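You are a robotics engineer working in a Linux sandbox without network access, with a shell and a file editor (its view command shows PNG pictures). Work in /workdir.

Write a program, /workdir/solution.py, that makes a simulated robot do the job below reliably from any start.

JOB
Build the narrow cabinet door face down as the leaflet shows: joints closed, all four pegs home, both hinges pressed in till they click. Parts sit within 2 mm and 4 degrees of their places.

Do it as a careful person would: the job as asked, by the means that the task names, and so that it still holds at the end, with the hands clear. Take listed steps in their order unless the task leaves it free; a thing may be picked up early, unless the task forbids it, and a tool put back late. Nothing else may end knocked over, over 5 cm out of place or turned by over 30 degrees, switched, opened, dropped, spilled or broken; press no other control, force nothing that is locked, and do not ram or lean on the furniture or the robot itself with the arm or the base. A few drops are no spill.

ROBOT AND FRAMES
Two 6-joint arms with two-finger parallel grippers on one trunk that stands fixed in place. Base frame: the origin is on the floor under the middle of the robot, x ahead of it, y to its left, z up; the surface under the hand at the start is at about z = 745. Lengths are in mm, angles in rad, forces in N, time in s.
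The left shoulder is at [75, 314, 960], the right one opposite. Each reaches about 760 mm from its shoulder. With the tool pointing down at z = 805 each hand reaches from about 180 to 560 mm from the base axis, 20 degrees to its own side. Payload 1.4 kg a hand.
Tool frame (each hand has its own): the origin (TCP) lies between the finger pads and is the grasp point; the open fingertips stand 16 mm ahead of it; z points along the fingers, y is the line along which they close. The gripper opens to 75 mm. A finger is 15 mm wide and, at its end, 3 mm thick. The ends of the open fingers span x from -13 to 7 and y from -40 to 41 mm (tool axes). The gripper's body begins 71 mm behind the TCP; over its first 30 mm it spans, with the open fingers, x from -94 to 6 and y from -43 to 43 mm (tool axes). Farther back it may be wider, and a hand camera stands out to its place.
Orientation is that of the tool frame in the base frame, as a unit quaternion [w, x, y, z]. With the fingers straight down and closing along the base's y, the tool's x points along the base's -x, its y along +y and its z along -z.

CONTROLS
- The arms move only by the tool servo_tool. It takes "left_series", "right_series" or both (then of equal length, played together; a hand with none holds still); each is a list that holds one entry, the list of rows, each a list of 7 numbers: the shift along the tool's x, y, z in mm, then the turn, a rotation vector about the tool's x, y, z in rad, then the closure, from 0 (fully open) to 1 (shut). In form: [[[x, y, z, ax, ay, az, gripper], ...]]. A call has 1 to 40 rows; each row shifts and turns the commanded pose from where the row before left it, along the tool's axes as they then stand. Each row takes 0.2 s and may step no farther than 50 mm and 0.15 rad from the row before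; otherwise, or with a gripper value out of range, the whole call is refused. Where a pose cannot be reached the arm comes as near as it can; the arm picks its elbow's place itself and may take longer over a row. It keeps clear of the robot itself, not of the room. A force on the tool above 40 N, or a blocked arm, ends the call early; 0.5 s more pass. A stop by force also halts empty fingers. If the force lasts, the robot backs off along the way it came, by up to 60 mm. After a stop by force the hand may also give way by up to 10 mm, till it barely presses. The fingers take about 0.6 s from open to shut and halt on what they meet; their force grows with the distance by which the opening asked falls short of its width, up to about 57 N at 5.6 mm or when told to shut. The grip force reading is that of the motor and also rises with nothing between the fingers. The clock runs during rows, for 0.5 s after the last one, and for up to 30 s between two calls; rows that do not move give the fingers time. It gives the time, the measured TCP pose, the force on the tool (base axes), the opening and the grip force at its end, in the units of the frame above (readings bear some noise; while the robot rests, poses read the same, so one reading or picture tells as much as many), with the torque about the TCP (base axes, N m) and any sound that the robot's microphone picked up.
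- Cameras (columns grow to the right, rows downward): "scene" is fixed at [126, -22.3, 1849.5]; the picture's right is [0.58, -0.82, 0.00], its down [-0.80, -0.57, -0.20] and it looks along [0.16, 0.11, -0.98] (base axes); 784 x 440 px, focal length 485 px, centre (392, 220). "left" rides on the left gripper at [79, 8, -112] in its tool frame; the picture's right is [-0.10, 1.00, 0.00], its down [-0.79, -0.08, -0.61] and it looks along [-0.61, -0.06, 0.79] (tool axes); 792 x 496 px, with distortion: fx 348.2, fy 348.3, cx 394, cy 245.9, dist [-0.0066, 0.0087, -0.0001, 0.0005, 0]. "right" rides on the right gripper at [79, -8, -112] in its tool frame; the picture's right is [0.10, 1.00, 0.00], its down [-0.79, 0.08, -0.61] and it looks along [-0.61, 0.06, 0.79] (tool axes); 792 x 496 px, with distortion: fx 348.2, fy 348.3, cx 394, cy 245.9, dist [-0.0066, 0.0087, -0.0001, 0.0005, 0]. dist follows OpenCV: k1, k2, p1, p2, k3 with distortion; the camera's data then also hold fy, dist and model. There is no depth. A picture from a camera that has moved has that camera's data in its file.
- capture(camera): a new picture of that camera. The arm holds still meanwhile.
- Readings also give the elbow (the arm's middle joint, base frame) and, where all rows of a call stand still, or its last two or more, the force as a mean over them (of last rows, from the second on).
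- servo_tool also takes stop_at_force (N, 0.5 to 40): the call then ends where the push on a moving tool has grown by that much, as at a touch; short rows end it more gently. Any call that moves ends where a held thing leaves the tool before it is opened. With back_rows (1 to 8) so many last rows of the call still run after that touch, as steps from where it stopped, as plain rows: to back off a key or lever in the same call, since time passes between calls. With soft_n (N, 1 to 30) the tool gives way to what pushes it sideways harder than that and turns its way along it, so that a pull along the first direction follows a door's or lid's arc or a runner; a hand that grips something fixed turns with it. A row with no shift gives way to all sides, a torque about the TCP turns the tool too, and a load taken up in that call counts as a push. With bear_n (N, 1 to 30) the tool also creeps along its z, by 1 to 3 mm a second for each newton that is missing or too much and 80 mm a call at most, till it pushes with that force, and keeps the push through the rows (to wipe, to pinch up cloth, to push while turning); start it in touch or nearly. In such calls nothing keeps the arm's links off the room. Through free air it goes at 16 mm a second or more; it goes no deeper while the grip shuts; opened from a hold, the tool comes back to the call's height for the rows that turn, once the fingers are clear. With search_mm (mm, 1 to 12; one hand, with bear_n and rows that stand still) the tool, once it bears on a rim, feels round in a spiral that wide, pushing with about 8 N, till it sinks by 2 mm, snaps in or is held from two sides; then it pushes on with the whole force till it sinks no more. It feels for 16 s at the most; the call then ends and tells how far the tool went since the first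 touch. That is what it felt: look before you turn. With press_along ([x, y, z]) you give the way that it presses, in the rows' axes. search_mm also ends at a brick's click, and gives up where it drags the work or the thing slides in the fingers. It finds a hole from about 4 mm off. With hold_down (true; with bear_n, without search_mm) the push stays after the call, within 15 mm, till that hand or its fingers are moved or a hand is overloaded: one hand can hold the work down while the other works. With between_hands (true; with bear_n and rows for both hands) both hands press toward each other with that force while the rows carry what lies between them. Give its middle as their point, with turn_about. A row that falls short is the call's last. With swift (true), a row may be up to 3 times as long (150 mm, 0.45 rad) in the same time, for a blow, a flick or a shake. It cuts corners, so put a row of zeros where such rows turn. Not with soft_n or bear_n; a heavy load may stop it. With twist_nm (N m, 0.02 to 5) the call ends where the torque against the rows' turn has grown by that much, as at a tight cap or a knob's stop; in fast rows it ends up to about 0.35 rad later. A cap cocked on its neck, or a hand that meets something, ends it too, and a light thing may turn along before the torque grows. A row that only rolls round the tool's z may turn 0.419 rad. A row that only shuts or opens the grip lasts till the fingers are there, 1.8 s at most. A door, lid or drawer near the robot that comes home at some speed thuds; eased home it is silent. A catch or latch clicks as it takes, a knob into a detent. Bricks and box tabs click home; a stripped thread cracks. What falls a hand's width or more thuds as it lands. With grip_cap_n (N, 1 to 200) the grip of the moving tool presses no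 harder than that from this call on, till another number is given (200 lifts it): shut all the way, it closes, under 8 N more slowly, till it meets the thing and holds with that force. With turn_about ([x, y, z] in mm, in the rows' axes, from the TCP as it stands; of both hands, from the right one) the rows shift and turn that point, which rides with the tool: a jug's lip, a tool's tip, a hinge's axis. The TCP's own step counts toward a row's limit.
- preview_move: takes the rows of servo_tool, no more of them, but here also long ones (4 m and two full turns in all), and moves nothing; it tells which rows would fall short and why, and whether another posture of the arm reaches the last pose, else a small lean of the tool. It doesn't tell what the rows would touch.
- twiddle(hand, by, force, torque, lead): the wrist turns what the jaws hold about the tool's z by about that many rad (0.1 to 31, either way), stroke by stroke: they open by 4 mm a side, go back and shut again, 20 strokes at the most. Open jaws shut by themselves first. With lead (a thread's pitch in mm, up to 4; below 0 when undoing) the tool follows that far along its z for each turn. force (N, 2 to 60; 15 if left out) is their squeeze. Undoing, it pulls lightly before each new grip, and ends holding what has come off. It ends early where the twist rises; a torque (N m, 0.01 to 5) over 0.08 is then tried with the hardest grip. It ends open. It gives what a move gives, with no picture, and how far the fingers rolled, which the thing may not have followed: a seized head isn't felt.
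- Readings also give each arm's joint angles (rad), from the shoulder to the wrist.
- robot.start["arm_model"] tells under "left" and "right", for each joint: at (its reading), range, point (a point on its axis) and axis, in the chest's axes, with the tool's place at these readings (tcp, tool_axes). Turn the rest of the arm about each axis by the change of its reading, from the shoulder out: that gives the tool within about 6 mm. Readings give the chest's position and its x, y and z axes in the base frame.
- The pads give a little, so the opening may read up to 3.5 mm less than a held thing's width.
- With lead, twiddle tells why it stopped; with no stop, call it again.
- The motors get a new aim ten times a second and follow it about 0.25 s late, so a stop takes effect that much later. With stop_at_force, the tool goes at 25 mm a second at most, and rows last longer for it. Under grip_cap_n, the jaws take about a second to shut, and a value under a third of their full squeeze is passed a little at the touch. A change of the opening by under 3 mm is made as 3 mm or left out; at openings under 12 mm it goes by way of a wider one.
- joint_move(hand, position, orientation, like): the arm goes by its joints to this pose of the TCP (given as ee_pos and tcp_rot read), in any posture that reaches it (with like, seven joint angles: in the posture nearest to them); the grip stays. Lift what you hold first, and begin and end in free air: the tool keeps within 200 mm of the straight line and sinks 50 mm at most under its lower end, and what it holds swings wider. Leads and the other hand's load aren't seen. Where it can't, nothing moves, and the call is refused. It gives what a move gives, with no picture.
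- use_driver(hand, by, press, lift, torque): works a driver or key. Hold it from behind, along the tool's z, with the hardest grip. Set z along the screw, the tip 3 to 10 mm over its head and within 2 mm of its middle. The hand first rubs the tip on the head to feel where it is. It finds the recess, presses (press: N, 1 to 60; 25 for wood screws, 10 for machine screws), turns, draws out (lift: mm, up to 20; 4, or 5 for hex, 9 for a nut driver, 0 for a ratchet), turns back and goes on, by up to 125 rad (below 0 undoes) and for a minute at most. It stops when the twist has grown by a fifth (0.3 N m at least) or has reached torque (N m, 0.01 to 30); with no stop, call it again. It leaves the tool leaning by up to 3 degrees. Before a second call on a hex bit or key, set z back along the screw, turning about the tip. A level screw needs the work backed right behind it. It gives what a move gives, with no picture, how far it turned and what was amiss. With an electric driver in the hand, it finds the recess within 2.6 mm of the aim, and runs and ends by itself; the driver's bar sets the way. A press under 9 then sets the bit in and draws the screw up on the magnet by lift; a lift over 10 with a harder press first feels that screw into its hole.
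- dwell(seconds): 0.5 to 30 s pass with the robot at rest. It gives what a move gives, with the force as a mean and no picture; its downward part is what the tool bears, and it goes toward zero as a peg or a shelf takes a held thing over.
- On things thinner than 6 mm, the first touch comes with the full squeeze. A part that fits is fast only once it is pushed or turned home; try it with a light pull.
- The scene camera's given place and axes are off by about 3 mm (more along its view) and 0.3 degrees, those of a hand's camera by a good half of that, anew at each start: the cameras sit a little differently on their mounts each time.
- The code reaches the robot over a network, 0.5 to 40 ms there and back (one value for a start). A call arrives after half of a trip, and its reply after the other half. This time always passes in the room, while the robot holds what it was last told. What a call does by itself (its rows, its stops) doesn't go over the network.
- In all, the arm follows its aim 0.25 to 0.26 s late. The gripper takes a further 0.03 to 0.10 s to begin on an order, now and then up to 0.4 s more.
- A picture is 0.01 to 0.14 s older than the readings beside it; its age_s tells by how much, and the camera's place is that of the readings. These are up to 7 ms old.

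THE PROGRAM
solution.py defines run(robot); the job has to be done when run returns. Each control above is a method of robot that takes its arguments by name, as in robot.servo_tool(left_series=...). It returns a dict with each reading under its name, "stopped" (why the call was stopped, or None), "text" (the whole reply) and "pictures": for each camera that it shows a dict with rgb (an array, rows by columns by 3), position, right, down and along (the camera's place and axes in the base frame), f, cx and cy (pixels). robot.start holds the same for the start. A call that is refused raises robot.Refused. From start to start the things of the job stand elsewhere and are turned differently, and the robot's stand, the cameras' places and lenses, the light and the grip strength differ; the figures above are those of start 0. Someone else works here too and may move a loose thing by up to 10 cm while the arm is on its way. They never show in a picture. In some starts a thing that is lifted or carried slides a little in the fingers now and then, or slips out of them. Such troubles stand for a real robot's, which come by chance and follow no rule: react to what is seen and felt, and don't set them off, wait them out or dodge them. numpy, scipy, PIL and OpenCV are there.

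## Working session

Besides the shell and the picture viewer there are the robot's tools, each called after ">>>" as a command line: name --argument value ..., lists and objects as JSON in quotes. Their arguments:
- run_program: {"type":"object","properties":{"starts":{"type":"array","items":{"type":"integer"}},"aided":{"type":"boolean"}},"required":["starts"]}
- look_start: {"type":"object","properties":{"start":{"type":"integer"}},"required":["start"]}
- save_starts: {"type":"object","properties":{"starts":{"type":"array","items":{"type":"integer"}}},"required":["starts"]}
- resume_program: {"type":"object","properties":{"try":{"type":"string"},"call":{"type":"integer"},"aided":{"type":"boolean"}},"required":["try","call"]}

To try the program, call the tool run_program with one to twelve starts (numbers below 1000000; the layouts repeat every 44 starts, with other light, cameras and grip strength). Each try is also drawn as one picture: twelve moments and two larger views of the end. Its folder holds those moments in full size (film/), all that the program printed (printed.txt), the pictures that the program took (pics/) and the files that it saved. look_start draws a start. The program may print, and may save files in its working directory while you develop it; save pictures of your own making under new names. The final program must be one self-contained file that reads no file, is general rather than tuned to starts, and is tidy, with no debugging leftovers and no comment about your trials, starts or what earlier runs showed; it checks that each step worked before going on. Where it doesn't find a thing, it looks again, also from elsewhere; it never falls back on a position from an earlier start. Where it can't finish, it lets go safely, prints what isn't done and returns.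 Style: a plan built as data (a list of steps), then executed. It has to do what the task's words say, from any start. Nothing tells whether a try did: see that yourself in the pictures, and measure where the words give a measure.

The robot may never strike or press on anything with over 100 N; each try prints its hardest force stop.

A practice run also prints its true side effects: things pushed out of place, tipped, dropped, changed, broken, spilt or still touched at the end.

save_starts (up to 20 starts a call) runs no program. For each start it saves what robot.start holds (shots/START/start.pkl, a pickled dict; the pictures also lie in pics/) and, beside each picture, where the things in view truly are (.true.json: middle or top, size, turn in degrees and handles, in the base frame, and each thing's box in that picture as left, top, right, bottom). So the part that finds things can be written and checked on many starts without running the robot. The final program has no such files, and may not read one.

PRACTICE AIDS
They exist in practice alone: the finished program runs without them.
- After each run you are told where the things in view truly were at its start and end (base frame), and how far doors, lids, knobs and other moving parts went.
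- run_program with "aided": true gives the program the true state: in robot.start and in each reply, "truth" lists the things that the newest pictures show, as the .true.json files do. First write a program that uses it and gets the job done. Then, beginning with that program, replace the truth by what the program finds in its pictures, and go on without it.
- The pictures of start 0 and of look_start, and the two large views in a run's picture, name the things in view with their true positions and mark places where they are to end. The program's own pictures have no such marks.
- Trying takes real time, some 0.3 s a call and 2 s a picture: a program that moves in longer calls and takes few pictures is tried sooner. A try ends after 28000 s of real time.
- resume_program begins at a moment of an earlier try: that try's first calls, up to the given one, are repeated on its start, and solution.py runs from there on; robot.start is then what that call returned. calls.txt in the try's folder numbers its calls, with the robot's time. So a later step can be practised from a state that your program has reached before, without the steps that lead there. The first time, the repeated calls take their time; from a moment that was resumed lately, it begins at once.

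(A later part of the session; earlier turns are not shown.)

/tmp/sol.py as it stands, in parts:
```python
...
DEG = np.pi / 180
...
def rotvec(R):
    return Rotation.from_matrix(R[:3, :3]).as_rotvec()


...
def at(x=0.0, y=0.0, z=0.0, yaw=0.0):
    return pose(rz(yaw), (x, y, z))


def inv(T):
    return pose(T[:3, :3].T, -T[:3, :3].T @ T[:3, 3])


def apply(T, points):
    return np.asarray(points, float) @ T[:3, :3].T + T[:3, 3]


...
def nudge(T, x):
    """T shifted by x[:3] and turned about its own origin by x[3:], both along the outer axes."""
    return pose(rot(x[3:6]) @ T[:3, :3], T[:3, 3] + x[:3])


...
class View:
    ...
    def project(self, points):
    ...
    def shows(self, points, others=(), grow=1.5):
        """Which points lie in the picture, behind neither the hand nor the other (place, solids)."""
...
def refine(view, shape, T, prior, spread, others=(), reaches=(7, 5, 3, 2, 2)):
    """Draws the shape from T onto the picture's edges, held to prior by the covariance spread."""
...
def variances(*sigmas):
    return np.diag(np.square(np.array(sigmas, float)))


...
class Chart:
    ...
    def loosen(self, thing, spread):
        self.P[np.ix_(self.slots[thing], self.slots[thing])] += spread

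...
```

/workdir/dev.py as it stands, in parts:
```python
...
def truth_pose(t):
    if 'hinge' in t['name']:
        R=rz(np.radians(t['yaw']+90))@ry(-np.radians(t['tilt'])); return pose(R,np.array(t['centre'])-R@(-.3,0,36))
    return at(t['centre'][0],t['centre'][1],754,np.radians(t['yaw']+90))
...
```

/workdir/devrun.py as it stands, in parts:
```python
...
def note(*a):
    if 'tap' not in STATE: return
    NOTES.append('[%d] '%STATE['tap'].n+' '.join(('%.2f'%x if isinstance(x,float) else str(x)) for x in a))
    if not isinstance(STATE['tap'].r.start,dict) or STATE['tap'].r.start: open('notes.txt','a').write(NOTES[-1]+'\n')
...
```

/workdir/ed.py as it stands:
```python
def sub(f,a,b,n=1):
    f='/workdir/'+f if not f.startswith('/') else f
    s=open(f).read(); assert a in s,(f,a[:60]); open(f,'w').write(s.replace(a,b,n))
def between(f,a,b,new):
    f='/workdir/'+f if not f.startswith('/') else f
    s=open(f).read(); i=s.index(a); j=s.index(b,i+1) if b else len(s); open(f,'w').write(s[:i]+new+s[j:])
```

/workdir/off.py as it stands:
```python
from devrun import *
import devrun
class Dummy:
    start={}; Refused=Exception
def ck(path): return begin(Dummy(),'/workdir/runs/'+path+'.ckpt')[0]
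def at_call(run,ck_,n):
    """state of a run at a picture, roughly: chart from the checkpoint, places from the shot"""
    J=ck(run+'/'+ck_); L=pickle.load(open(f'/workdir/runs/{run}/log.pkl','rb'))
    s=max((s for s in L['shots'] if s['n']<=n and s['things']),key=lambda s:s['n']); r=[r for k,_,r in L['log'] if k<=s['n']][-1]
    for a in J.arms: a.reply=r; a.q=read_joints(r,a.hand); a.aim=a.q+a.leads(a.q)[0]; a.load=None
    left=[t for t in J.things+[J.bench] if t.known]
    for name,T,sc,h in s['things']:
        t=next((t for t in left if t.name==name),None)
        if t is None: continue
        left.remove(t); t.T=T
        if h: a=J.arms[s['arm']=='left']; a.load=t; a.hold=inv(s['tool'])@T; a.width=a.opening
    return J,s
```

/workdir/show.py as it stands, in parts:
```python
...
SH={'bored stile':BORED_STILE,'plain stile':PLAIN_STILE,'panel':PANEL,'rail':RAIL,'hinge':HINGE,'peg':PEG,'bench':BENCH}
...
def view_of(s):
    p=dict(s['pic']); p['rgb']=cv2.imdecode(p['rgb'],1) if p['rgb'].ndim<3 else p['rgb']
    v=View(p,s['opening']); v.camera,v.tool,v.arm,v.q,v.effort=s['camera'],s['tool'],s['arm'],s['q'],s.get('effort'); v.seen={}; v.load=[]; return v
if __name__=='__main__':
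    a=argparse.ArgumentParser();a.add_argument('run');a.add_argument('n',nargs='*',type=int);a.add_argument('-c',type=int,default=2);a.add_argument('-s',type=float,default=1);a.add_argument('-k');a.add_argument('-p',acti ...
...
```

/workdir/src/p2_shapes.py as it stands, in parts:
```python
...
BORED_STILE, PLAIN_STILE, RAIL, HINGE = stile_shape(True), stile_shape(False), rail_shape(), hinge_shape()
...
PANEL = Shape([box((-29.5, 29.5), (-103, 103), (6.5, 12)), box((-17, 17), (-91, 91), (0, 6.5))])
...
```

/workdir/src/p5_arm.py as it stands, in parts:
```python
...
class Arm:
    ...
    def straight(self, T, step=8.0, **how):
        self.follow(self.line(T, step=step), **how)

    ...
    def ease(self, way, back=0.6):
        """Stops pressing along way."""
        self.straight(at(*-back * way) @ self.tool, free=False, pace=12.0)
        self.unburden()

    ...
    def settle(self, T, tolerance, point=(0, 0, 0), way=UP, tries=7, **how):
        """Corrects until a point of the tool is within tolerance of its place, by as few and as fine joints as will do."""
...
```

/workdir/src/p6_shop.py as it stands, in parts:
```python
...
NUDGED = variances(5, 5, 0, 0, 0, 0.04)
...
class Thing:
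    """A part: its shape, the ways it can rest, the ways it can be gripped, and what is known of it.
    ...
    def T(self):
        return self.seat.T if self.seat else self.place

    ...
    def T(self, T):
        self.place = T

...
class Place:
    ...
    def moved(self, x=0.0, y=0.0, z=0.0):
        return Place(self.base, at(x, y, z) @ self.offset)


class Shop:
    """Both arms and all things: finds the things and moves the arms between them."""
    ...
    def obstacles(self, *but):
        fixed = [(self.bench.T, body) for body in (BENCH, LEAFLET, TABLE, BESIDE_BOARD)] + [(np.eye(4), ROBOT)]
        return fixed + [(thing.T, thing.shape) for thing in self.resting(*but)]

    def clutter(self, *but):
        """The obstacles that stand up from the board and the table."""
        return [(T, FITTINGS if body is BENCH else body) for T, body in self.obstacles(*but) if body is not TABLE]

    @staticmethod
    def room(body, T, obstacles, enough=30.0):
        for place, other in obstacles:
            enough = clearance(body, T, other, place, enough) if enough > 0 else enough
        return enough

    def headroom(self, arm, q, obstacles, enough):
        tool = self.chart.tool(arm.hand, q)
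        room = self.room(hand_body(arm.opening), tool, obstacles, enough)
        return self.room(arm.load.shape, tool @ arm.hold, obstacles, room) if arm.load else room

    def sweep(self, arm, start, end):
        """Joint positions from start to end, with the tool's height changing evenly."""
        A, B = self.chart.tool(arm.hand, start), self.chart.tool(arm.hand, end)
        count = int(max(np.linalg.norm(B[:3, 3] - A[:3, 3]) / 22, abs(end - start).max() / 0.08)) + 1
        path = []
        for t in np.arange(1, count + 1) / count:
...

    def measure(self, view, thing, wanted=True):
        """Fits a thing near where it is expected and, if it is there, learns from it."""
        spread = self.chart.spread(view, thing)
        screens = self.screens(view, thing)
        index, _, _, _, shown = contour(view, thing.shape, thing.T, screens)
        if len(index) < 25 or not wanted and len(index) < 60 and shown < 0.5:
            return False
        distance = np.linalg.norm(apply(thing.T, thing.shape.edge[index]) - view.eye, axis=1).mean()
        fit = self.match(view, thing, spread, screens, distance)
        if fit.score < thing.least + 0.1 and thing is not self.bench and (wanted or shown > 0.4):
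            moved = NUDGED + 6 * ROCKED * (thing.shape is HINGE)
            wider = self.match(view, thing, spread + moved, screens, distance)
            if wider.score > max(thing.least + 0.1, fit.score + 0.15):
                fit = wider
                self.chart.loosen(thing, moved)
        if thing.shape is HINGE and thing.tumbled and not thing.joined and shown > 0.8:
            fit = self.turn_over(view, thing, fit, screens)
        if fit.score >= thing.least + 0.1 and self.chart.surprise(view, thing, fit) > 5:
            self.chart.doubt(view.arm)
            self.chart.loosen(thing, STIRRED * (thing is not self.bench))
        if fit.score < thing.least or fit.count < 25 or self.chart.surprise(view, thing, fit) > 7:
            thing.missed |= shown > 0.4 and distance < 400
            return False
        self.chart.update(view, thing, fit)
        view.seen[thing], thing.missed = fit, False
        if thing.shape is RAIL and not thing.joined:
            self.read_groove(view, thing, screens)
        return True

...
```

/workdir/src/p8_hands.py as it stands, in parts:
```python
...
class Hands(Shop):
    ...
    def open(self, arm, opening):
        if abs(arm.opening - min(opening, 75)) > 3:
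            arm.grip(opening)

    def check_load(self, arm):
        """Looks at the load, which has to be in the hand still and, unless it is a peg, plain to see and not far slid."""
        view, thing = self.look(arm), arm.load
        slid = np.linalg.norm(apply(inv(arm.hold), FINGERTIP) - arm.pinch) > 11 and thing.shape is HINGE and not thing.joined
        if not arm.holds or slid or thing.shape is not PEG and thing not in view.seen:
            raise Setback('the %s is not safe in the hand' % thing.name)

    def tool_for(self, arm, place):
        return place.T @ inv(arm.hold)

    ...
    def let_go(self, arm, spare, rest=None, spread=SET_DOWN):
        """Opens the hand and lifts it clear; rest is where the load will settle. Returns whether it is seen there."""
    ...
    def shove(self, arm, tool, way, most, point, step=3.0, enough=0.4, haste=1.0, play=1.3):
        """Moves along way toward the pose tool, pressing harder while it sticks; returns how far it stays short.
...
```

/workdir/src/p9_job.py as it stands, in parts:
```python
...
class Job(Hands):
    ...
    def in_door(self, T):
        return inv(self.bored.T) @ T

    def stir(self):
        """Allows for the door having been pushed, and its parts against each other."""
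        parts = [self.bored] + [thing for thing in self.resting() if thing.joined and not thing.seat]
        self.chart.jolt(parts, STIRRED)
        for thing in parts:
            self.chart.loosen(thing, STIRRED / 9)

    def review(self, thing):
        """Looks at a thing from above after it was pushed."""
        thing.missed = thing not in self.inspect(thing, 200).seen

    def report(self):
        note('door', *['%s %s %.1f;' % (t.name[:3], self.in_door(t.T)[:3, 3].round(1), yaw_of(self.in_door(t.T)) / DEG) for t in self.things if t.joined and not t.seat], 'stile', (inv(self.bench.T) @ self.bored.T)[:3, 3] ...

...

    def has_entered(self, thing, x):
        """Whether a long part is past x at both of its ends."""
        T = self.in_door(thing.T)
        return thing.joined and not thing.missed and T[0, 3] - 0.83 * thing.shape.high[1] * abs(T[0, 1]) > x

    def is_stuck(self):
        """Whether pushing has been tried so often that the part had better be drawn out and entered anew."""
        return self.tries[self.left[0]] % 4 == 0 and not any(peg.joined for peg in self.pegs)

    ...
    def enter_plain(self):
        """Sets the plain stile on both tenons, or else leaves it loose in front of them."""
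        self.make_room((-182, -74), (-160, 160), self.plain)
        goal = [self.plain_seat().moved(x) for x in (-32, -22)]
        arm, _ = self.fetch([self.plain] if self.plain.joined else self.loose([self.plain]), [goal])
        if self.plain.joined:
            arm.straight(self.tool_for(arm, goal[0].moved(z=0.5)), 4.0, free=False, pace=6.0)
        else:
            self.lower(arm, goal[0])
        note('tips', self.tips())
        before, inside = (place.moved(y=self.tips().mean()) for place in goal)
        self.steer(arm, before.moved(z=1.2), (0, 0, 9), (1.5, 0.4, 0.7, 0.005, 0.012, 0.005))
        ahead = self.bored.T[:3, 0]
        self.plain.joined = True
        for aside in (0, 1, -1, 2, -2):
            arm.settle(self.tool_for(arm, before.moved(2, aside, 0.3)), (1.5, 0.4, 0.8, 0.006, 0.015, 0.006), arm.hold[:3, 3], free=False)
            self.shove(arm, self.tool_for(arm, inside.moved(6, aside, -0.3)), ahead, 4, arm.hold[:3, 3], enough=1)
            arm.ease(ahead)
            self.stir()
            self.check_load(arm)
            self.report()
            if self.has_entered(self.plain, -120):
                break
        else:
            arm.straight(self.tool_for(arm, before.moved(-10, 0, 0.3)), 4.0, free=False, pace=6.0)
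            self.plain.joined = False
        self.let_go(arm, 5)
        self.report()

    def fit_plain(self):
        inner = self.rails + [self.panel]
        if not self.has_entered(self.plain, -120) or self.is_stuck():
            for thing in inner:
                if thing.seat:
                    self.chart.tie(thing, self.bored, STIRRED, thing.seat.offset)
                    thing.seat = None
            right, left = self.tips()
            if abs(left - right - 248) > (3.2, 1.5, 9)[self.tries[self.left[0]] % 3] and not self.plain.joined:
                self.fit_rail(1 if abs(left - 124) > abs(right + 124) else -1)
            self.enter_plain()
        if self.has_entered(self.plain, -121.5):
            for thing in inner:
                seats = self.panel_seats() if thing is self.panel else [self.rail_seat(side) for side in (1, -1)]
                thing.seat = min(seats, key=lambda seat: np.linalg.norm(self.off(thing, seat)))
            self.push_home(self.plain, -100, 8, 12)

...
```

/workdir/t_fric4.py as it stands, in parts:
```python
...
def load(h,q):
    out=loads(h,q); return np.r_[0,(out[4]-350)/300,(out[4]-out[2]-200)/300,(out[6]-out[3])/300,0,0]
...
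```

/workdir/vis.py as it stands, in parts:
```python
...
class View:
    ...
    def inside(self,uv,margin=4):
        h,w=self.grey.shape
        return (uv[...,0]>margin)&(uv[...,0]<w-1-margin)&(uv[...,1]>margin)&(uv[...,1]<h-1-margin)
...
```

```bash
cd /workdir; awk -F'[][]' '$2>=235 && $2<=330' runs/040_start93/notes.txt | grep -v shove | cut -c1-260; echo; awk -F'[][]' '$2>=410 && $2<=500' runs/042_start39/notes.txt | grep -v shove | cut -c1-260
```

```text
[237] took plain stile left True 51.70 [-0.58  0.13  0.05 -0.02  0.06 -0.05]
[248] fetch plain stile right 1.27 True [-134.2  -178.78   -0.01] 0.00 grip [ 0.    3.   19.68] [-0.   -0.17 -0.98]
[257] took plain stile right True 51.70 [ 0.25 -0.32 -0.34 -0.09  0.01  0.06]
[263] tips [-123.61  122.56]
[279] door pla [-119.6    0.6    0.7] -179.4; pan [-48.4  -0.8   0. ] 0.0; rai [-50.5 123.1   0. ] 0.5; rai [ -50.3 -123.8   -0. ] 179.8; stile [ 6.3 -0.4  0. ]
[282] door pla [-119.2    1.3    0. ] -179.1; pan [-48.3  -0.9   0. ] 0.1; rai [-50.2 122.7   0. ] 0.6; rai [ -50.2 -123.8   -0. ] 179.8; stile [ 6.2 -0.5  0. ]
[282] push left 0 [ 0.34  0.   -0.94] [-7.96  0.   20.77]
[299] door pla [-115.9    0.5   -0. ] -177.3; stile [ 5.9 -0.2  0. ]
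[299] TRUTH
[299] STEP plain stile 2 11.35
[299] push left 0 [ 0.34  0.   -0.94] [-7.96  0.   20.77]
[315] door pla [-115.    -0.7    0. ] -176.8; stile [ 6.1 -0.1  0. ]
[315] TRUTH
[315] STEP plain stile 3 10.72
[315] push left 0 [ 0.34  0.   -0.94] [-7.96  0.   20.77]
[329] door pla [-114.8   -1.1    0. ] -176.7; stile [6. 0. 0.]
[329] TRUTH
[329] STEP plain stile 4 10.54
[329] push left 0 [ 0.34  0.   -0.94] [-7.96  0.   20.77]

[410] took plain stile right True 51.80 [-0.13  0.27 -0.47 -0.11  0.16 -0.2 ]
[416] tips [-123.17  124.4 ]
[427] door pla [-126.9    0.1    1. ] 179.6; pan [-51.2   0.7  -0. ] -179.3; rai [-50.2 124.3  -0.1] -0.0; rai [ -50.5 -123.6    0.1] 179.6; stile [ 6.9 -0.7  0.1]
[437] door pla [-124.1    2.3    0.7] 178.6; pan [-51.1   0.7  -0. ] -179.3; rai [-50.1 124.3  -0.1] -0.0; rai [ -50.4 -123.6    0.1] 179.6; stile [ 5.6 -0.4  0.1]
[450] door pla [-125.7   -0.3    1.2] 179.1; pan [-51.2   0.6  -0. ] -179.3; rai [-50.2 124.2  -0.1] -0.0; rai [ -50.5 -123.7    0.1] 179.6; stile [6.8 0.3 0.1]
[464] door pla [-125.     5.7    0.9] 178.9; pan [-51.1   0.8  -0. ] -179.3; rai [-50.1 124.4  -0.1] -0.0; rai [ -50.4 -123.5    0.1] 179.6; stile [ 5.9 -1.3  0.1]
[479] door pla [-124.6   -1.2    0.8] 178.6; pan [-51.1   0.7  -0. ] -179.3; rai [-50.1 124.4  -0.1] -0.0; rai [ -50.5 -123.6    0.1] 179.6; stile [ 6.1 -0.9  0.1]
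[483] door pan [-51.1   0.7  -0. ] -179.3; rai [-50.1 124.4  -0.1] -0.0; rai [ -50.5 -123.6    0.1] 179.6; stile [ 6.1 -0.9  0.1]
[483] STEP plain stile 2 27.45
[483] fetch plain stile right 2.19 True [-138.43    0.6     0.03] 0.00 grip [ 0.    3.   19.68] [-0.   -0.17 -0.98]
[491] took plain stile right True 51.80 [-0.15  0.52  0.48 -0.01  0.06  0.3 ]
[496] tips [-123.79  123.4 ]
```

```bash
cd /workdir; python3 - <<'EOF'
from off import *
L=pickle.load(open('runs/042_start39/log.pkl','rb'))
for s in L['shots']:
    if 410<=s['n']<=520:
        print(s['n'],[(t['name'][:6],t['centre'],t['yaw'],t['tilt']) for t in s['truth'] if any(k in t['name'] for k in('plain','rail'))], [np.round(rotvec(T@at(yaw=np.pi))/DEG,2) for n,T,sc,h in s['things'] if n=='plain stile'])
EOF
awk -F'[][]' '$2>=416 && $2<=450' runs/042_start39/notes.txt | cut -c1-200; awk -F'[][]' '$2>=496 && $2<=530' runs/042_start39/notes.txt | cut -c1-200
```

```text
410 [('plain ', [334.0, -128.0, 764.0], -60.0, 0), ('door r', [456.0, 119.0, 763.0], -90.0, 0), ('door r', [456.0, -129.0, 763.0], 89.0, 0)] [array([  -0.03,    0.02, -150.7 ])]
412 [('plain ', [333.0, -130.0, 785.0], -60.0, 1), ('door r', [456.0, 119.0, 763.0], -90.0, 0), ('door r', [456.0, -129.0, 763.0], 89.0, 0)] [array([  -0.74,   -0.59, -150.71])]
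415 [('plain ', [370.0, -3.0, 780.0], 90.0, 1), ('door r', [456.0, 119.0, 763.0], -90.0, 0), ('door r', [456.0, -129.0, 763.0], 89.0, 0)] [array([-0.26,  1.08, -0.29])]
419 [('plain ', [374.0, 1.0, 764.0], 90.0, 0), ('door r', [456.0, 119.0, 763.0], -90.0, 0), ('door r', [456.0, -129.0, 763.0], 89.0, 0)] [array([-0.07,  0.27, -0.32])]
427 [('plain ', [380.0, 2.0, 764.0], 89.0, 0), ('door r', [456.0, 119.0, 763.0], -90.0, 0), ('door r', [456.0, -129.0, 763.0], 90.0, 0)] [array([ 0.17,  0.49, -1.16])]
437 [('plain ', [382.0, 3.0, 764.0], 88.0, 0), ('door r', [456.0, 119.0, 763.0], -90.0, 0), ('door r', [456.0, -129.0, 763.0], 90.0, 0)] [array([ 0.1 ,  0.27, -2.02])]
450 [('plain ', [381.0, 2.0, 764.0], 89.0, 0), ('door r', [456.0, 119.0, 763.0], -90.0, 0), ('door r', [456.0, -129.0, 763.0], 90.0, 0)] [array([ 0.05,  0.13, -1.66])]
464 [('plain ', [381.0, 6.0, 764.0], 89.0, 0), ('door r', [456.0, 119.0, 763.0], -90.0, 0), ('door r', [456.0, -129.0, 764.0], 90.0, 0)] [array([ 0.02,  0.23, -1.78])]
479 [('plain ', [382.0, 0.0, 764.0], 89.0, 0), ('door r', [456.0, 119.0, 763.0], -90.0, 0), ('door r', [456.0, -129.0, 763.0], 90.0, 0)] [array([ 0.07,  0.27, -1.97])]
483 [('plain ', [368.0, 1.0, 763.0], 90.0, 0), ('door r', [456.0, 119.0, 763.0], -90.0, 0), ('door r', [456.0, -129.0, 763.0], 90.0, 0)] [array([ 0.  ,  0.  , -0.89])]
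486 [('plain ', [368.0, 1.0, 763.0], 90.0, 0), ('door r', [456.0, 119.0, 763.0], -90.0, 0), ('door r', [456.0, -129.0, 763.0], 90.0, 0)] [array([ 0.  ,  0.  , -0.89])]
488 [('plain ', [368.0, 1.0, 763.0], 90.0, 0), ('door r', [456.0, 119.0, 763.0], -90.0, 0), ('door r', [456.0, -129.0, 763.0], 90.0, 0)] [array([ 0.  ,  0.  , -0.88])]
491 [('plain ', [369.0, 1.0, 764.0], 90.0, 0), ('door r', [456.0, 119.0, 763.0], -90.0, 0), ('door r', [456.0, -129.0, 763.0], 90.0, 0)] [array([ 0.  ,  0.  , -0.87])]
493 [('plain ', [368.0, 0.0, 785.0], 90.0, 0), ('door r', [456.0, 119.0, 763.0], -90.0, 0), ('door r', [456.0, -129.0, 763.0], 90.0, 0)] [array([-0.3 ,  0.24, -0.98])]
495 [('plain ', [376.0, 0.0, 783.0], 90.0, 0), ('door r', [456.0, 119.0, 763.0], -90.0, 0), ('door r', [456.0, -129.0, 763.0], 90.0, 0)] [array([ 0.13,  0.19, -0.63])]
499 [('plain ', [374.0, 1.0, 765.0], 90.0, 0), ('door r', [456.0, 119.0, 763.0], -90.0, 0), ('door r', [456.0, -129.0, 763.0], 90.0, 0)] [array([ 0.18,  0.28, -0.55])]
510 [('plain ', [381.0, 1.0, 764.0], 89.0, 0), ('door r', [456.0, 119.0, 763.0], -90.0, 0), ('door r', [456.0, -129.0, 763.0], 90.0, 0)] [array([ 0.08, -0.05, -1.65])]
[416] tips [-123.17  124.4 ]
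[420] shove 13.95 0.00 [13.9 -0.5 -1.5  1.   6.4  4. ] [0. 0. 0.] [-0.36  0.1   1.52]
[421] shove 13.05 1.00 [13.  -2.2 -1.5 -2.8  3.9 -5.7] [0. 0. 0.] [2.21 1.55 1.13]
[422] shove 12.46 1.00 [12.5 -0.3 -0.8 -2.8  1.5 -2.8] [0. 0. 0.] [-0.12 -1.08 -0.96]
[423] shove 11.21 1.00 [11.2 -0.7 -1.2 -2.1 -9.6  3.1] [0. 0. 0.] [3.3  2.09 0.59]
[424] shove 11.55 2.35 [ 11.5  -0.5  -1.2  -1.  -10.6   3. ] [0. 0. 0.] [4.01 1.28 0.52]
[425] shove 11.08 4.17 [ 11.1  -0.2  -0.7  -1.5 -10.7   7.9] [0. 0. 0.] [4.43 1.37 1.22]
[427] door pla [-126.9    0.1    1. ] 179.6; pan [-51.2   0.7  -0. ] -179.3; rai [-50.2 124.3  -0.1] -0.0; rai [ -50.5 -123.6    0.1] 179.6; stile [ 6.9 -0.7  0.1]
[431] shove 12.12 0.00 [12.1  0.3 -1.  -0.  -5.9  4.4] [0. 0. 0.] [-0.02  0.41  1.19]
[432] shove 12.31 1.00 [ 12.3  -0.1  -1.8   4.3 -11.6   4.2] [0. 0. 0.] [ 4.28  2.63 -0.06]
[433] shove 12.60 2.35 [ 12.6   0.1  -1.1   3.9 -13.5   4.9] [0. 0. 0.] [ 2.47  0.34 -0.52]
[434] shove 10.07 2.35 [10.1  0.3 -1.9  4.  -3.8 15.7] [0. 0. 0.] [ 1.03 -1.45  2.  ]
[435] shove 9.31 4.17 [ 9.3  0.8 -0.7  5.  -3.7 23.9] [0. 0. 0.] [5.37 1.58 0.36]
[437] door pla [-124.1    2.3    0.7] 178.6; pan [-51.1   0.7  -0. ] -179.3; rai [-50.1 124.3  -0.1] -0.0; rai [ -50.4 -123.6    0.1] 179.6; stile [ 5.6 -0.4  0.1]
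[443] shove 14.25 0.00 [14.2 -1.  -0.9  0.5 -8.4 -0.8] [0. 0. 0.] [0.67 0.39 1.72]
[444] shove 12.47 0.00 [12.5 -0.4 -0.8  0.8 -2.1 -1.6] [0. 0. 0.] [0.97 0.05 0.14]
[445] shove 12.00 1.00 [12.  -1.  -0.7  0.  -1.3 -1.9] [0. 0. 0.] [3.54 2.48 0.05]
[446] shove 11.75 2.35 [11.7 -0.7 -1.4  1.8 -5.1 -2.2] [0. 0. 0.] [4.56 1.86 0.39]
[447] shove 10.15 2.35 [10.1 -0.8 -1.6  1.2 -4.5 10. ] [0. 0. 0.] [4.71 1.06 0.59]
[448] shove 9.63 4.17 [ 9.6 -1.2 -0.6  2.  -3.3 17.2] [0. 0. 0.] [5.43 1.01 0.4 ]
[450] door pla [-125.7   -0.3    1.2] 179.1; pan [-51.2   0.6  -0. ] -179.3; rai [-50.2 124.2  -0.1] -0.0; rai [ -50.5 -123.7    0.1] 179.6; stile [6.8 0.3 0.1]
[496] tips [-123.79  123.4 ]
[501] shove 14.61 0.00 [14.6  0.2 -1.   1.9  0.8 -3.2] [0. 0. 0.] [ 0.19 -0.33  1.7 ]
[502] shove 11.68 0.00 [11.7 -1.5 -1.4 -4.6  1.  -4.9] [0. 0. 0.] [2.16 1.51 1.44]
[503] shove 11.90 0.00 [11.9 -0.6 -1.  -0.2 -0.7 -4.7] [0. 0. 0.] [2.02 1.3  0.77]
[504] shove 11.62 1.00 [11.6 -1.4 -1.4  1.4 -2.4 -4.1] [0. 0. 0.] [2.73 1.96 0.9 ]
[505] shove 9.83 1.00 [ 9.8 -0.9 -1.3  1.1  6.6  9.7] [0. 0. 0.] [-1.33 -1.79  1.43]
[506] shove 9.59 2.35 [ 9.6 -1.4 -0.7 -1.7 -3.3 12.5] [0. 0. 0.] [3.48 1.4  1.11]
[507] shove 9.68 2.35 [ 9.7 -1.3 -1.  -2.9 -1.  12.3] [0. 0. 0.] [ 0.89 -2.49  2.27]
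[508] shove 9.38 4.17 [ 9.4 -0.6 -1.  -1.6 -2.8 16.4] [0. 0. 0.] [4.86 0.82 0.95]
[510] door pla [-125.4   -0.2    0.5] 179.0; pan [-51.4   0.2  -0. ] -179.1; rai [-50.9 123.5  -0.1] 0.1; rai [ -50.4 -124.1    0.1] 179.7; stile [ 6.1 -0.9  0.1]
[517] shove 14.46 0.00 [14.5 -0.6 -0.9  1.5 -8.3 -0.4] [0. 0. 0.] [0.19 0.03 1.8 ]
[518] shove 11.87 0.00 [11.9 -0.5 -0.9  0.7  0.6  1.5] [0. 0. 0.] [0.75 0.89 1.02]
[519] shove 11.65 1.00 [11.6 -1.  -0.9 -0.4 -5.5  0.7] [0. 0. 0.] [1.92 1.62 1.21]
[520] shove 11.17 2.35 [11.2 -1.  -0.9  1.1 -5.6  5.8] [0. 0. 0.] [4.38 1.78 0.49]
[521] shove 10.37 4.17 [10.4 -1.  -0.9 -0.1 -5.  10.5] [0. 0. 0.] [4.59 1.22 0.92]
[523] door pla [-126.6    0.2    0.7] 179.3; pan [-51.4   0.2  -0. ] -179.1; rai [-50.9 123.4  -0.1] 0.1; rai [ -50.4 -124.1    0.1] 179.7; stile [ 5.8 -0.3  0.1]
[530] shove 11.08 0.00 [11.1 -1.6 -1.3 -3.1 -2.6  1.1] [0. 0. 0.] [-0.66 -1.08  1.34]
```

```bash
cd /workdir; grep -n "DROP\|SETBACK\|PASSED" runs/042_start39/notes.txt | cut -c1-150 | head -20; python3 show.py 042_start39 410 419 486 499 -c 2
```

```text
7:[40] PASSED bored stile against the fence
33:[87] PASSED left rail
40:[119] DROP rail 21 26
41:[120] SETBACK the right arm was stopped: injected: the held thing left the tool 
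68:[175] PASSED right rail
73:[185] DROP panel 7 23
74:[186] SETBACK the right arm was stopped: injected: the held thing left the tool 
94:[288] DROP panel 12 19
95:[289] SETBACK the right arm was stopped: injected: the held thing left the tool 
140:[360] PASSED panel
145:[371] DROP plain stile 3 34
146:[372] SETBACK the left arm was stopped: injected: the held thing left the tool 
302:[664] PASSED plain stile
325:[701] PASSED far left peg
330:[711] DROP peg 7 18
331:[712] SETBACK the left arm was stopped: injected: the held thing left the tool 
360:[789] PASSED far right peg
380:[819] DROP peg 2 28
381:[820] SETBACK the left arm was stopped: injected: the held thing left the tool 
402:[852] SETBACK the peg is not where it was 
```

View /workdir/v/a.png

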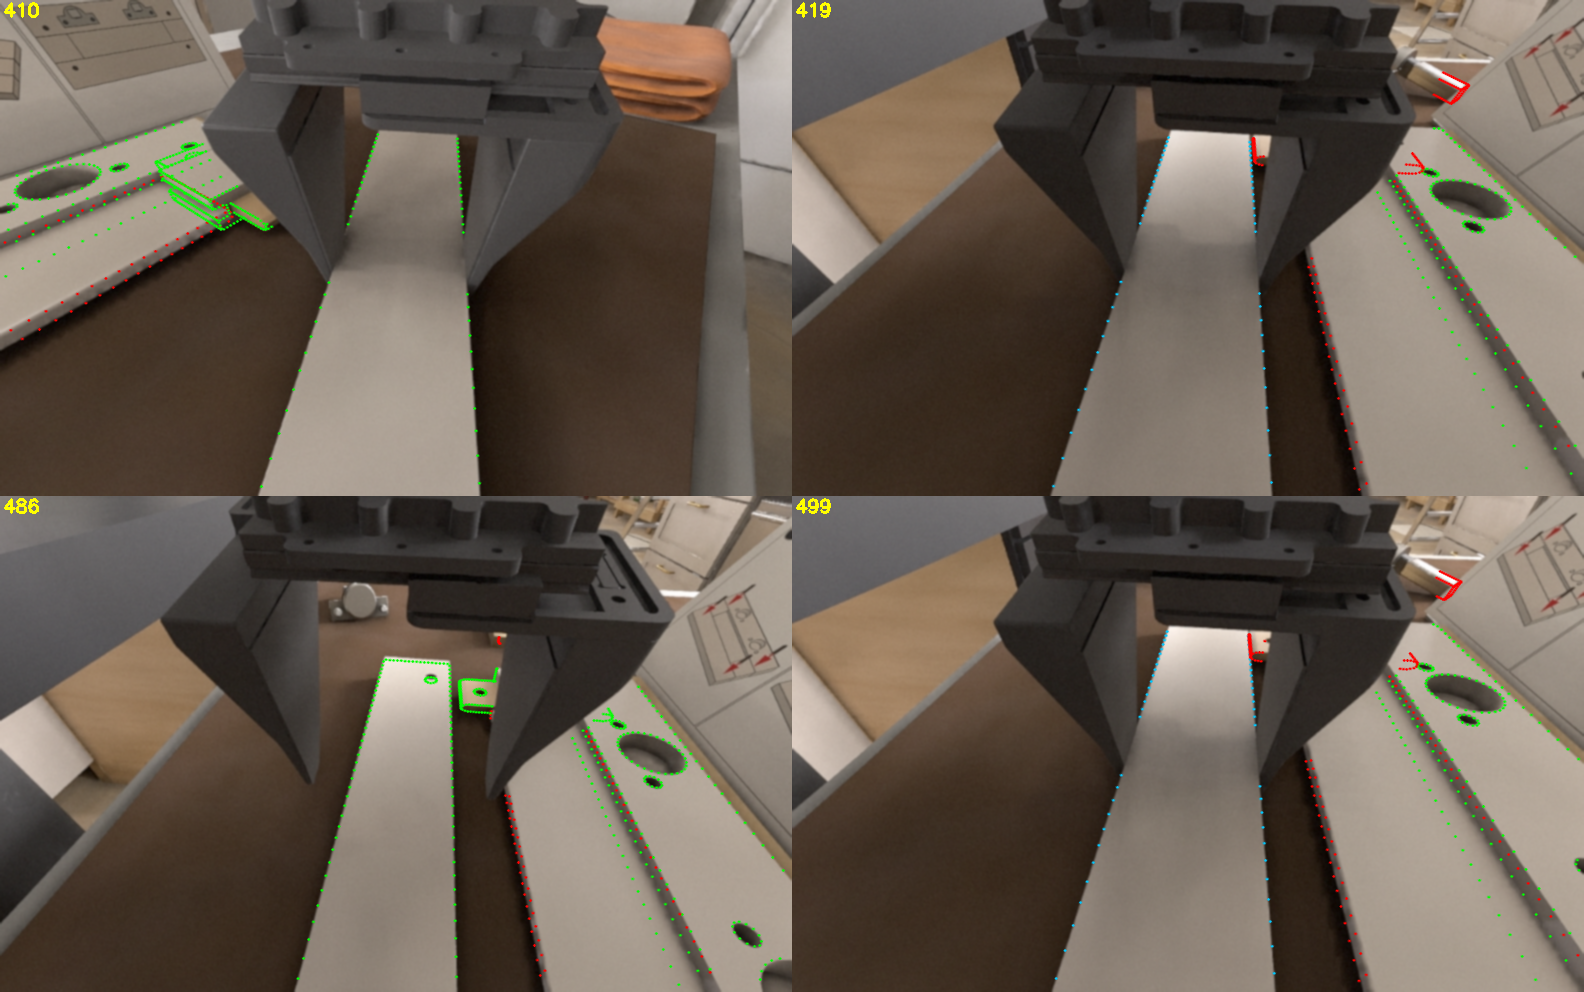

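```bash
cd /workdir; cat > t_len.py <<'EOF'
import glob,re,sys
from off import *
for f in sorted(glob.glob('runs/042*/log.pkl')):
    L=pickle.load(open(f,'rb')); S=L['shots']; tb=None; out={}
    for s in S:
        for t in s['truth'] or []:
            if 'bored' in t['name']: tb=t
        B=[T for a,T,_,_ in s['things'] if a=='bored stile']
        if not B or tb is None: continue
        for nm,key in (('plain stile','plain'),('panel','panel')):
            e=[(T,sc,h) for a,T,sc,h in s['things'] if a==nm]; t=[t for t in s['truth'] or [] if key in t['name']]
            if not e or not t: continue
            T,sc,h=e[0]
            E=inv(B[0])@T; c=apply(inv(truth_pose(tb)),t[0]['centre']); d=(E[:3,3]-c)[:2]@E[:2,1]
            if h or (sc and (1 if nm=='plain stile' else 2) in s['wanted']): out.setdefault(key,[]).append('%d%s:%.0f'%(s['n'],'h'*h,d))
    print(f[5:-8]); 
    for k,v in out.items(): print('  ',k,' '.join(v[:42]))
EOF
timeout 500 python3 t_len.py
```

```text
042_start11
   plain 34:-3 394:-3 396:-3 399:-2 401h:-2 403h:2 408:2 413:1 415:1 420:1 422h:0 425h:-0 429h:-1 443h:-1 446:-2 475:-1
   panel 38:-0 169:-0 171:-0 175:-0 177h:-1 294:-3 298:7 302:-2 305:-2 307:-1 311:-2 313h:-1 315h:-4 321:-3 326:-3 328:-3 333:-2 335h:-1 342:-2 345:-2 347:-2 350:-2 352h:-0 354h:-0 358h:-0 372:-1 391:-1
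042_start112
   plain 34:-0 246:-0 248:-0 251:-0 253h:-1 262:0 265:0 267:0 272:-0 274h:1 283:0 286:0 288:-0 291:0 293h:-1 295h:-0 301:0 304:0 306:0 310:0 312h:-0 314h:0 319h:-1 329h:-0 332:-1 368:0
   panel 38:-0 193:-0 195:-0 198:0 200h:0 202h:1 207h:1 226:1 243:-0
042_start123
   plain 34:1 281:-0 283:-0 289:0 291h:1 302:0 305:0 307:0 312:1 314h:1 316h:1 319h:1 328h:2 331:-1 351:-0
   panel 38:0 202:-1 204:-1 208:-1 210h:-1 213h:0 218h:0 235:-0 261:-0 278:-0
042_start15
   plain 34:-2 267:-1 269:-1 272:-1 274h:-2 276h:-1 281:-2 284:-1 286:-1 290:-1 292h:-1 294h:-0 299h:-1 308h:-1 311:-1 330:-0
   panel 38:-0 168:-0 170:-0 173:0 175h:-1 177h:1 184:0 194:0 196:0 198:0 204:0 206h:0 208h:1 212h:1 231:1 249:-0 264:1
042_start18
   plain 34:-1 265:-0 267:-0 272:-0 274h:2 281:0 284:1 286:1 289:1 291h:0 293h:-0 298h:-1 308h:0 311:-0 337:0
   panel 38:0 174:1 176:1 180:0 182h:0 184h:-0 188h:0 191h:-1 207:0 227:0 239:0 251:0 262:0
042_start2
   plain 34:0 263:0 265:2 269:2 271h:3 274h:3 281:2 285:2 287:2 290:2 292h:4 295h:2 299h:2 312h:2 315:2 345:1
   panel 164:-0 166:-0 169:1 171h:0 180:1 183:1 185:1 188:1 190h:1 192h:2 197:0 202:-0 204:-0 208:0 210h:0 212h:-0 215h:0 233:1 260:1
042_start23
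   plain 34:-2 328:-1 330:-1 333:-1 335h:-1 337h:1 343h:1 345h:1 348h:1 359h:1 362:-0 383:1
   panel 38:-0 243:-0 245:-0 249:-0 251h:1 253h:-0 257h:-0 259h:-1 261h:-0 271:-0 275:-0 277:-0 280:-0 283h:-1 304:1 325:-0
042_start37
   plain 34:-4 240:-5 242:-5 245:-4 247h:-4 264:-2 266:-1 319:2 323:2 351:0 355:-1 359:1 363:1 365:1 368:1 370h:1 373h:-2 379:-1 382:-2 384:-2 387:-2 389h:-1 391h:-1 397h:-2 410h:-1 413:0 437:-2
   panel 38:1 161:-0 163:-0 167:0 169h:1 171h:-0 174h:0 199:1 225:0 236:-0
042_start39
   plain 34:5 364:0 366:0 369:1 371h:1 378:0 382:1 385:1 387:1 390:1 392h:-0 394h:2 399:6 404:6 406:6 410:6 412h:6 415h:6 419h:6 427h:7 437h:6 450h:7 464h:5 479h:6 483:5 486:5 488:5 491:5 493h:7 495h:6 499h:6 510h:6 523h:6 536h:7 549h:5 560h:6 564:2 567:2 569:2 573:2 575h:2 577h:1
   panel 38:1 177:-0 179:-0 183:-1 185h:-1 248:-0 275:1 277:-0 280:-0 282:-1 286:-1 288h:-0 295:-2 298:-1 300:-1 304:-2 306h:-1 308h:-1 314h:-1 337:-0 360:-1
042_start4
   plain 34:0 305:-0 307:-0 311:-0 313h:-1 316h:-3 321h:-2 323h:-2 336h:-2 339:-2 364:1 561:-0
   panel 38:0 224:-0 226:-0 229:-1 231h:-0 233h:-0 237h:-1 249:-2 253:-1 255:-1 258:-1 260h:-1 278:-1 302:-0
042_start8
   plain 34:-0 44:-0 46:-1 49:-1 51h:-1 60:-0 64:-0 66:-0 70:-0 72h:1 81:-0 85:0 87:0 92:0 94h:1 96h:0 102:3 458:2 460:2 465:2 467h:1 469h:1 472h:1 474h:1 492h:1 515h:0 518:-0 541:1
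   panel 314:-0 316:-0 320:-0 322h:-2 333:-0 338:-0 340:-0 344:-0 346h:1 353:1 357:-0 359:-0 361:-0 368:-0 370h:0 372h:0 376h:-1 379h:-0 390:0 393:0 395:0 399:0 402h:0 422:-0 444:-0 455:-1
042_start93
   plain 34:-0 291:-0 293:-0 296:0 298h:0 301h:-1 308:-1 312:-0 314:-0 317:0 319h:-0 321h:1 325h:0 334h:1 337:1 359:1
   panel 38:-0 232:-0 234:-0 237:0 239h:0 241h:0 246h:-0 249h:1 268:0 288:-0
```

```bash
cd /workdir; python3 - <<'EOF'
from ed import sub,between
sub('src/p6_shop.py','''    def measure(self, view, thing, wanted=True):''','''    @staticmethod
    def match_ends(view, thing, fit, spread, screens):
        """A long thing fits almost as well where it is shifted along itself; tries if its ends fit better that way."""
        along = np.r_[fit.T[:3, 1], 0, 0, 0]
        fits = [refine(view, thing.shape, nudge(fit.T, d * along), fit.T, spread + 25 * np.outer(along, along), screens, (4, 3, 2))
                for d in (-8, -4, 4, 8)]
        return max([fit] + [other for other in fits if other.merit > fit.merit + 0.1], key=lambda fit: fit.merit)

    def measure(self, view, thing, wanted=True):''')
sub('src/p6_shop.py','''        if thing.shape is HINGE and thing.tumbled and not thing.joined and shown > 0.8:''','''        if wanted and thing.shape in (PLAIN_STILE, PANEL):
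            fit = self.match_ends(view, thing, fit, spread, screens)
        if thing.shape is HINGE and thing.tumbled and not thing.joined and shown > 0.8:''')
EOF
cat > t_ends.py <<'EOF'
import glob,re,sys
from off import *
from show import view_of,SH
for run in sys.argv[1:]:
    S=pickle.load(open(f'runs/{run}/log.pkl','rb'))['shots']; tb=None; out=[]
    for s in S:
        for t in s['truth'] or []:
            if 'bored' in t['name']: tb=t
        B=[T for a,T,_,_ in s['things'] if a=='bored stile']
        if not B or tb is None: continue
        for k,(nm,key) in enumerate((('plain stile','plain'),('panel','panel'))):
            e=[(T,sc,h) for a,T,sc,h in s['things'] if a==nm]; t=[t for t in s['truth'] or [] if key in t['name']]
            if not e or not t or k+1 not in s['wanted'] or not e[0][1]: continue
            v=view_of(s); th=Thing(nm,SH[nm],0.4); th.T=e[0][0]; sp=variances(1,1,.5,.004,.004,.005)
            scr=[(T,SH[a].solids) for a,T,_,_ in s['things'] if a not in(nm,'bench')]
            f=refine(v,th.shape,th.T,th.T,sp,scr); g=Shop.match_ends(v,th,f,sp,scr)
            def err(T): E=inv(B[0])@T; return (E[:3,3]-apply(inv(truth_pose(tb)),t[0]['centre']))[:2]@E[:2,1]
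            if g is not f or abs(err(f.T))>2.5: out.append('%d %s %.0f(%.2f)>%.0f(%.2f)'%(s['n'],key[:3],err(f.T),f.merit,err(g.T),g.merit))
    print(run,'; '.join(out))
EOF
timeout 550 python3 t_ends.py $(ls runs | grep 042_)
```

```text
042_start11 34 pla -3(0.98)>-3(0.98); 294 pan -3(0.52)>-3(0.52); 298 pan 7(0.54)>2(0.66); 321 pan -3(0.98)>-3(0.98); 394 pla -3(0.98)>-3(0.98); 396 pla -3(0.97)>-3(0.97)
042_start112 265 pla -0(0.78)>-1(0.97); 267 pla 0(0.78)>-2(0.99); 288 pla -0(0.88)>-1(0.99)
042_start123 
042_start15 267 pla -1(0.63)>-3(0.87); 281 pla -2(0.57)>-1(0.83)
042_start18 267 pla -0(0.86)>-1(0.98)
042_start2 315 pla 2(0.80)>2(0.90)
042_start23 
042_start37 34 pla -4(0.91)>-4(0.91); 240 pla -5(0.78)>-4(0.91); 242 pla -5(0.87)>-5(0.87); 245 pla -4(0.92)>-4(0.92)
042_start39 34 pla 5(0.90)>5(0.90); 399 pla 6(0.50)>2(0.98); 404 pla 6(0.43)>1(0.96); 406 pla 6(0.48)>2(0.97); 410 pla 6(0.98)>6(0.98); 483 pla 5(0.49)>0(0.94); 486 pla 5(0.46)>1(0.94); 488 pla 5(0.50)>-1(0.93); 491 pla 5(0.94)>5(0.94); 569 pla 1(0.80)>0(0.94)
042_start4 
042_start8 102 pla 3(0.45)>0(0.88); 460 pla 2(0.75)>2(0.85)
042_start93 
```

```bash
cd /workdir; python3 - <<'EOF'
from ed import sub,between
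sub('src/p6_shop.py','other.merit > fit.merit + 0.1]','other.merit > fit.merit + 0.05]')
between('src/p9_job.py','''    def has_entered(self, thing, x):''','''    def is_stuck''','''    def lagging_end(self, thing):
        """The x of that end of a long part which is farther from the fence, and its side."""
        ends = apply(self.in_door(thing.T), np.outer((-0.83, 0.83), (0, thing.shape.high[1], 0)))
        x, y, _ = min(ends, key=lambda end: end[0])
        return x, np.sign(y)

    def has_entered(self, thing, x):
        return thing.joined and not thing.missed and self.lagging_end(thing)[0] > x

''')
between('src/p9_job.py','''        self.plain.joined = True
        for aside in (0, 1, -1, 2, -2):''','''    def fit_plain''','''        self.plain.joined, aside, step = True, 0.0, 0.0
        for _ in range(6):
            arm.settle(self.tool_for(arm, before.moved(2, aside, 0.3)), (1.5, 0.4, 0.8, 0.006, 0.015, 0.006), arm.hold[:3, 3], free=False)
            self.shove(arm, self.tool_for(arm, inside.moved(6, aside, -0.6)), ahead, 4, arm.hold[:3, 3], enough=1)
            arm.ease(ahead)
            self.stir()
            self.check_load(arm)
            self.report()
            x, side = self.lagging_end(self.plain)
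            if x > -119.5:
                return self.let_go(arm, 5, before.moved(self.in_door(self.plain.T)[0, 3] + 132))
            way = side if x < -124.5 else -side
            step = -0.6 * step if way * step < 0 else 1.5 * way
            aside += step
            note('aside', x, side, aside)
        arm.straight(self.tool_for(arm, before.moved(-10, aside, 0.3)), 4.0, free=False, pace=6.0)
        self.plain.joined = False
        self.let_go(arm, 5)
        self.chart.loosen(self.plain, NUDGED)
        self.review(self.plain)

''')
sub('src/p9_job.py','''        """Sets the plain stile on both tenons, or else leaves it loose in front of them."""''','''        """Sets the plain stile on both tenons, or else leaves it loose in front of them.

        A tenon that lies too far outward butts on the stile's edge, one too far inward on the floor of its groove.
        """''')
sub('src/p9_job.py','''        if not self.has_entered(self.plain, -120) or self.is_stuck():''','''        if not self.has_entered(self.plain, -119.5) or self.is_stuck():''')
sub('src/p9_job.py','''        if self.has_entered(self.plain, -121.5):''','''        if self.has_entered(self.plain, -120.5):''')
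EOF
grep -n "def enter_plain" -A58 src/p9_job.py
```

```text
241:    def enter_plain(self):
242-        """Sets the plain stile on both tenons, or else leaves it loose in front of them.
243-
244-        A tenon that lies too far outward butts on the stile's edge, one too far inward on the floor of its groove.
245-        """
246-        self.make_room((-182, -74), (-160, 160), self.plain)
247-        goal = [self.plain_seat().moved(x) for x in (-32, -22)]
248-        arm, _ = self.fetch([self.plain] if self.plain.joined else self.loose([self.plain]), [goal])
249-        if self.plain.joined:
250-            arm.straight(self.tool_for(arm, goal[0].moved(z=0.5)), 4.0, free=False, pace=6.0)
251-        else:
252-            self.lower(arm, goal[0])
253-        note('tips', self.tips())
254-        before, inside = (place.moved(y=self.tips().mean()) for place in goal)
255-        self.steer(arm, before.moved(z=1.2), (0, 0, 9), (1.5, 0.4, 0.7, 0.005, 0.012, 0.005))
256-        ahead = self.bored.T[:3, 0]
257-        self.plain.joined, aside, step = True, 0.0, 0.0
258-        for _ in range(6):
259-            arm.settle(self.tool_for(arm, before.moved(2, aside, 0.3)), (1.5, 0.4, 0.8, 0.006, 0.015, 0.006), arm.hold[:3, 3], free=False)
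260-            self.shove(arm, self.tool_for(arm, inside.moved(6, aside, -0.6)), ahead, 4, arm.hold[:3, 3], enough=1)
261-            arm.ease(ahead)
262-            self.stir()
263-            self.check_load(arm)
264-            self.report()
265-            x, side = self.lagging_end(self.plain)
266-            if x > -119.5:
267-                return self.let_go(arm, 5, before.moved(self.in_door(self.plain.T)[0, 3] + 132))
268-            way = side if x < -124.5 else -side
269-            step = -0.6 * step if way * step < 0 else 1.5 * way
270-            aside += step
271-            note('aside', x, side, aside)
272-        arm.straight(self.tool_for(arm, before.moved(-10, aside, 0.3)), 4.0, free=False, pace=6.0)
273-        self.plain.joined = False
274-        self.let_go(arm, 5)
275-        self.chart.loosen(self.plain, NUDGED)
276-        self.review(self.plain)
277-
278-    def fit_plain(self):
279-        inner = self.rails + [self.panel]
280-        if not self.has_entered(self.plain, -119.5) or self.is_stuck():
281-            for thing in inner:
282-                if thing.seat:
283-                    self.chart.tie(thing, self.bored, STIRRED, thing.seat.offset)
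284-                    thing.seat = None
285-            right, left = self.tips()
286-            if abs(left - right - 248) > (3.2, 1.5, 9)[self.tries[self.left[0]] % 3] and not self.plain.joined:
287-                self.fit_rail(1 if abs(left - 124) > abs(right + 124) else -1)
288-            self.enter_plain()
289-        if self.has_entered(self.plain, -120.5):
290-            for thing in inner:
291-                seats = self.panel_seats() if thing is self.panel else [self.rail_seat(side) for side in (1, -1)]
292-                thing.seat = min(seats, key=lambda seat: np.linalg.norm(self.off(thing, seat)))
293-            self.push_home(self.plain, -100, 8, 12)
294-
295-    # ---- pegs and hinges
296-
297-    def find_hole(self, arm, seat, rim, twist, hops):
298-        """Sets the load's end into its hole, whose rim lies so high over the seat; tries around, most along the line of sight."""
299-        thing = arm.load
```

```bash
cd /workdir; cat > t_pegs.py <<'EOF'
"""the episodes with a stray peg: run, first and last shot, true middle in the base frame"""
from off import *
from show import view_of,SH
def strays(S,a,b):
    out={}
    for s in S:
        if a<=s['n']<=b:
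            for t in s['truth'] or []:
                if 'peg' in t['name'] and not (abs(t['centre'][2]-775)<1 and t['tilt']<3): out.setdefault((tuple(int(c) for c in t['centre']),int(t['tilt']),int(t['yaw'])),[]).append(s['n'])
    return out
if __name__=='__main__':
  for run in ('112','123','39','23','2','18','37'):
    S=pickle.load(open(f'runs/042_start{run}/log.pkl','rb'))['shots']
    B=[t for t in S[0]['truth'] if 'layout' in t['name'] or 'bored' in t['name']][0]
    first={k for k in strays(S,0,60)}
    print(run,[(k,v[0],v[-1],len(v)) for k,v in strays(S,300,3000).items() if len(v)>=4 and not any(np.linalg.norm(np.subtract(k[0],f[0]))<3 for f in first)])
EOF
timeout 500 python3 t_pegs.py
```

```text
112 [(((428, 335, 772), 0, -56), 510, 669, 51)]
123 [(((587, 259, 758), 90, 108), 300, 778, 46), (((587, 258, 758), 90, 108), 668, 974, 75), (((460, -186, 772), 0, -76), 832, 974, 50)]
39 [(((356, 114, 758), 90, -76), 718, 1006, 84)]
23 [(((402, 345, 770), 90, -1), 401, 715, 127), (((439, 266, 772), 0, -122), 592, 715, 49), (((452, 313, 772), 0, -90), 647, 715, 27), (((438, 362, 784), 0, -72), 684, 715, 13)]
2 [(((524, 349, 770), 90, -89), 459, 785, 98)]
18 [(((592, 151, 786), 0, -94), 390, 674, 70), (((488, 121, 777), 90, -86), 729, 751, 9), (((475, 121, 775), 180, -150), 803, 830, 4), (((474, 121, 775), 180, -150), 872, 1000, 18)]
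37 [(((249, 7, 772), 0, -88), 568, 579, 4), (((297, 2, 758), 90, -56), 588, 651, 14), (((411, 132, 772), 0, -89), 615, 633, 6), (((404, 70, 777), 90, -23), 642, 723, 21), (((379, -174, 775), 180, 121), 713, 1087, 48), (((379, -166, 775), 180, 121), 1104, 1120, 4)]
```

```bash
cd /workdir; cat > t_pegv.py <<'EOF'
import sys
from t_pegs import *
EP=[('112',510,560,(428,335,772),0,0),('123',832,880,(460,-186,772),0,0),('123',300,400,(587,259,758),90,108),('39',718,770,(356,114,758),90,-76),('23',401,450,(402,345,770),90,-1),('23',592,640,(439,266,772),0,0),('2',459,510,(524,349,770),90,-89),('37',588,612,(297,2,758),90,-56),('18',390,420,(592,151,786),0,0),('37',615,633,(411,132,772),0,0)]
def chart_point(S,s,c):
    tb=[t for z in S if z['n']<=s['n'] for t in z['truth'] or [] if 'bored' in t['name']][-1]; B=[T for n,T,_,_ in s['things'] if n=='bored stile'][0]
    return apply(B@inv(truth_pose(tb)),c)
if __name__=='__main__':
  rows=[]
  for run,a,b,c,tilt,yaw in EP[:8]:
    S=pickle.load(open(f'runs/042_start{run}/log.pkl','rb'))['shots']; ims=[]
    for s in S:
        if a<=s['n']<=b and s['things'] and len(ims)<9:
            v=view_of(s); p=chart_point(S,s,c)
            if not v.shows(p[None])[0]: continue
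            u,w=v.project(p); im=cv2.getRectSubPix(cv2.imdecode(s['pic']['rgb'],1)[...,::-1].copy(),(86,70),(float(u),float(w)))
            im=cv2.resize(np.uint8(255*(im/255.)**0.7),None,fx=2,fy=2,interpolation=cv2.INTER_CUBIC); cv2.putText(im,'%s %d d%d'%(run,s['n'],np.linalg.norm(p-v.eye)),(2,10),0,0.38,(0,255,255),1); ims.append(im)
    rows.append(np.hstack(ims+[np.zeros((140,172,3),np.uint8)]*(9-len(ims))))
  cv2.imwrite('v/a.png',np.vstack(rows))
EOF
timeout 500 python3 t_pegv.py
```

```text
(no output)
```

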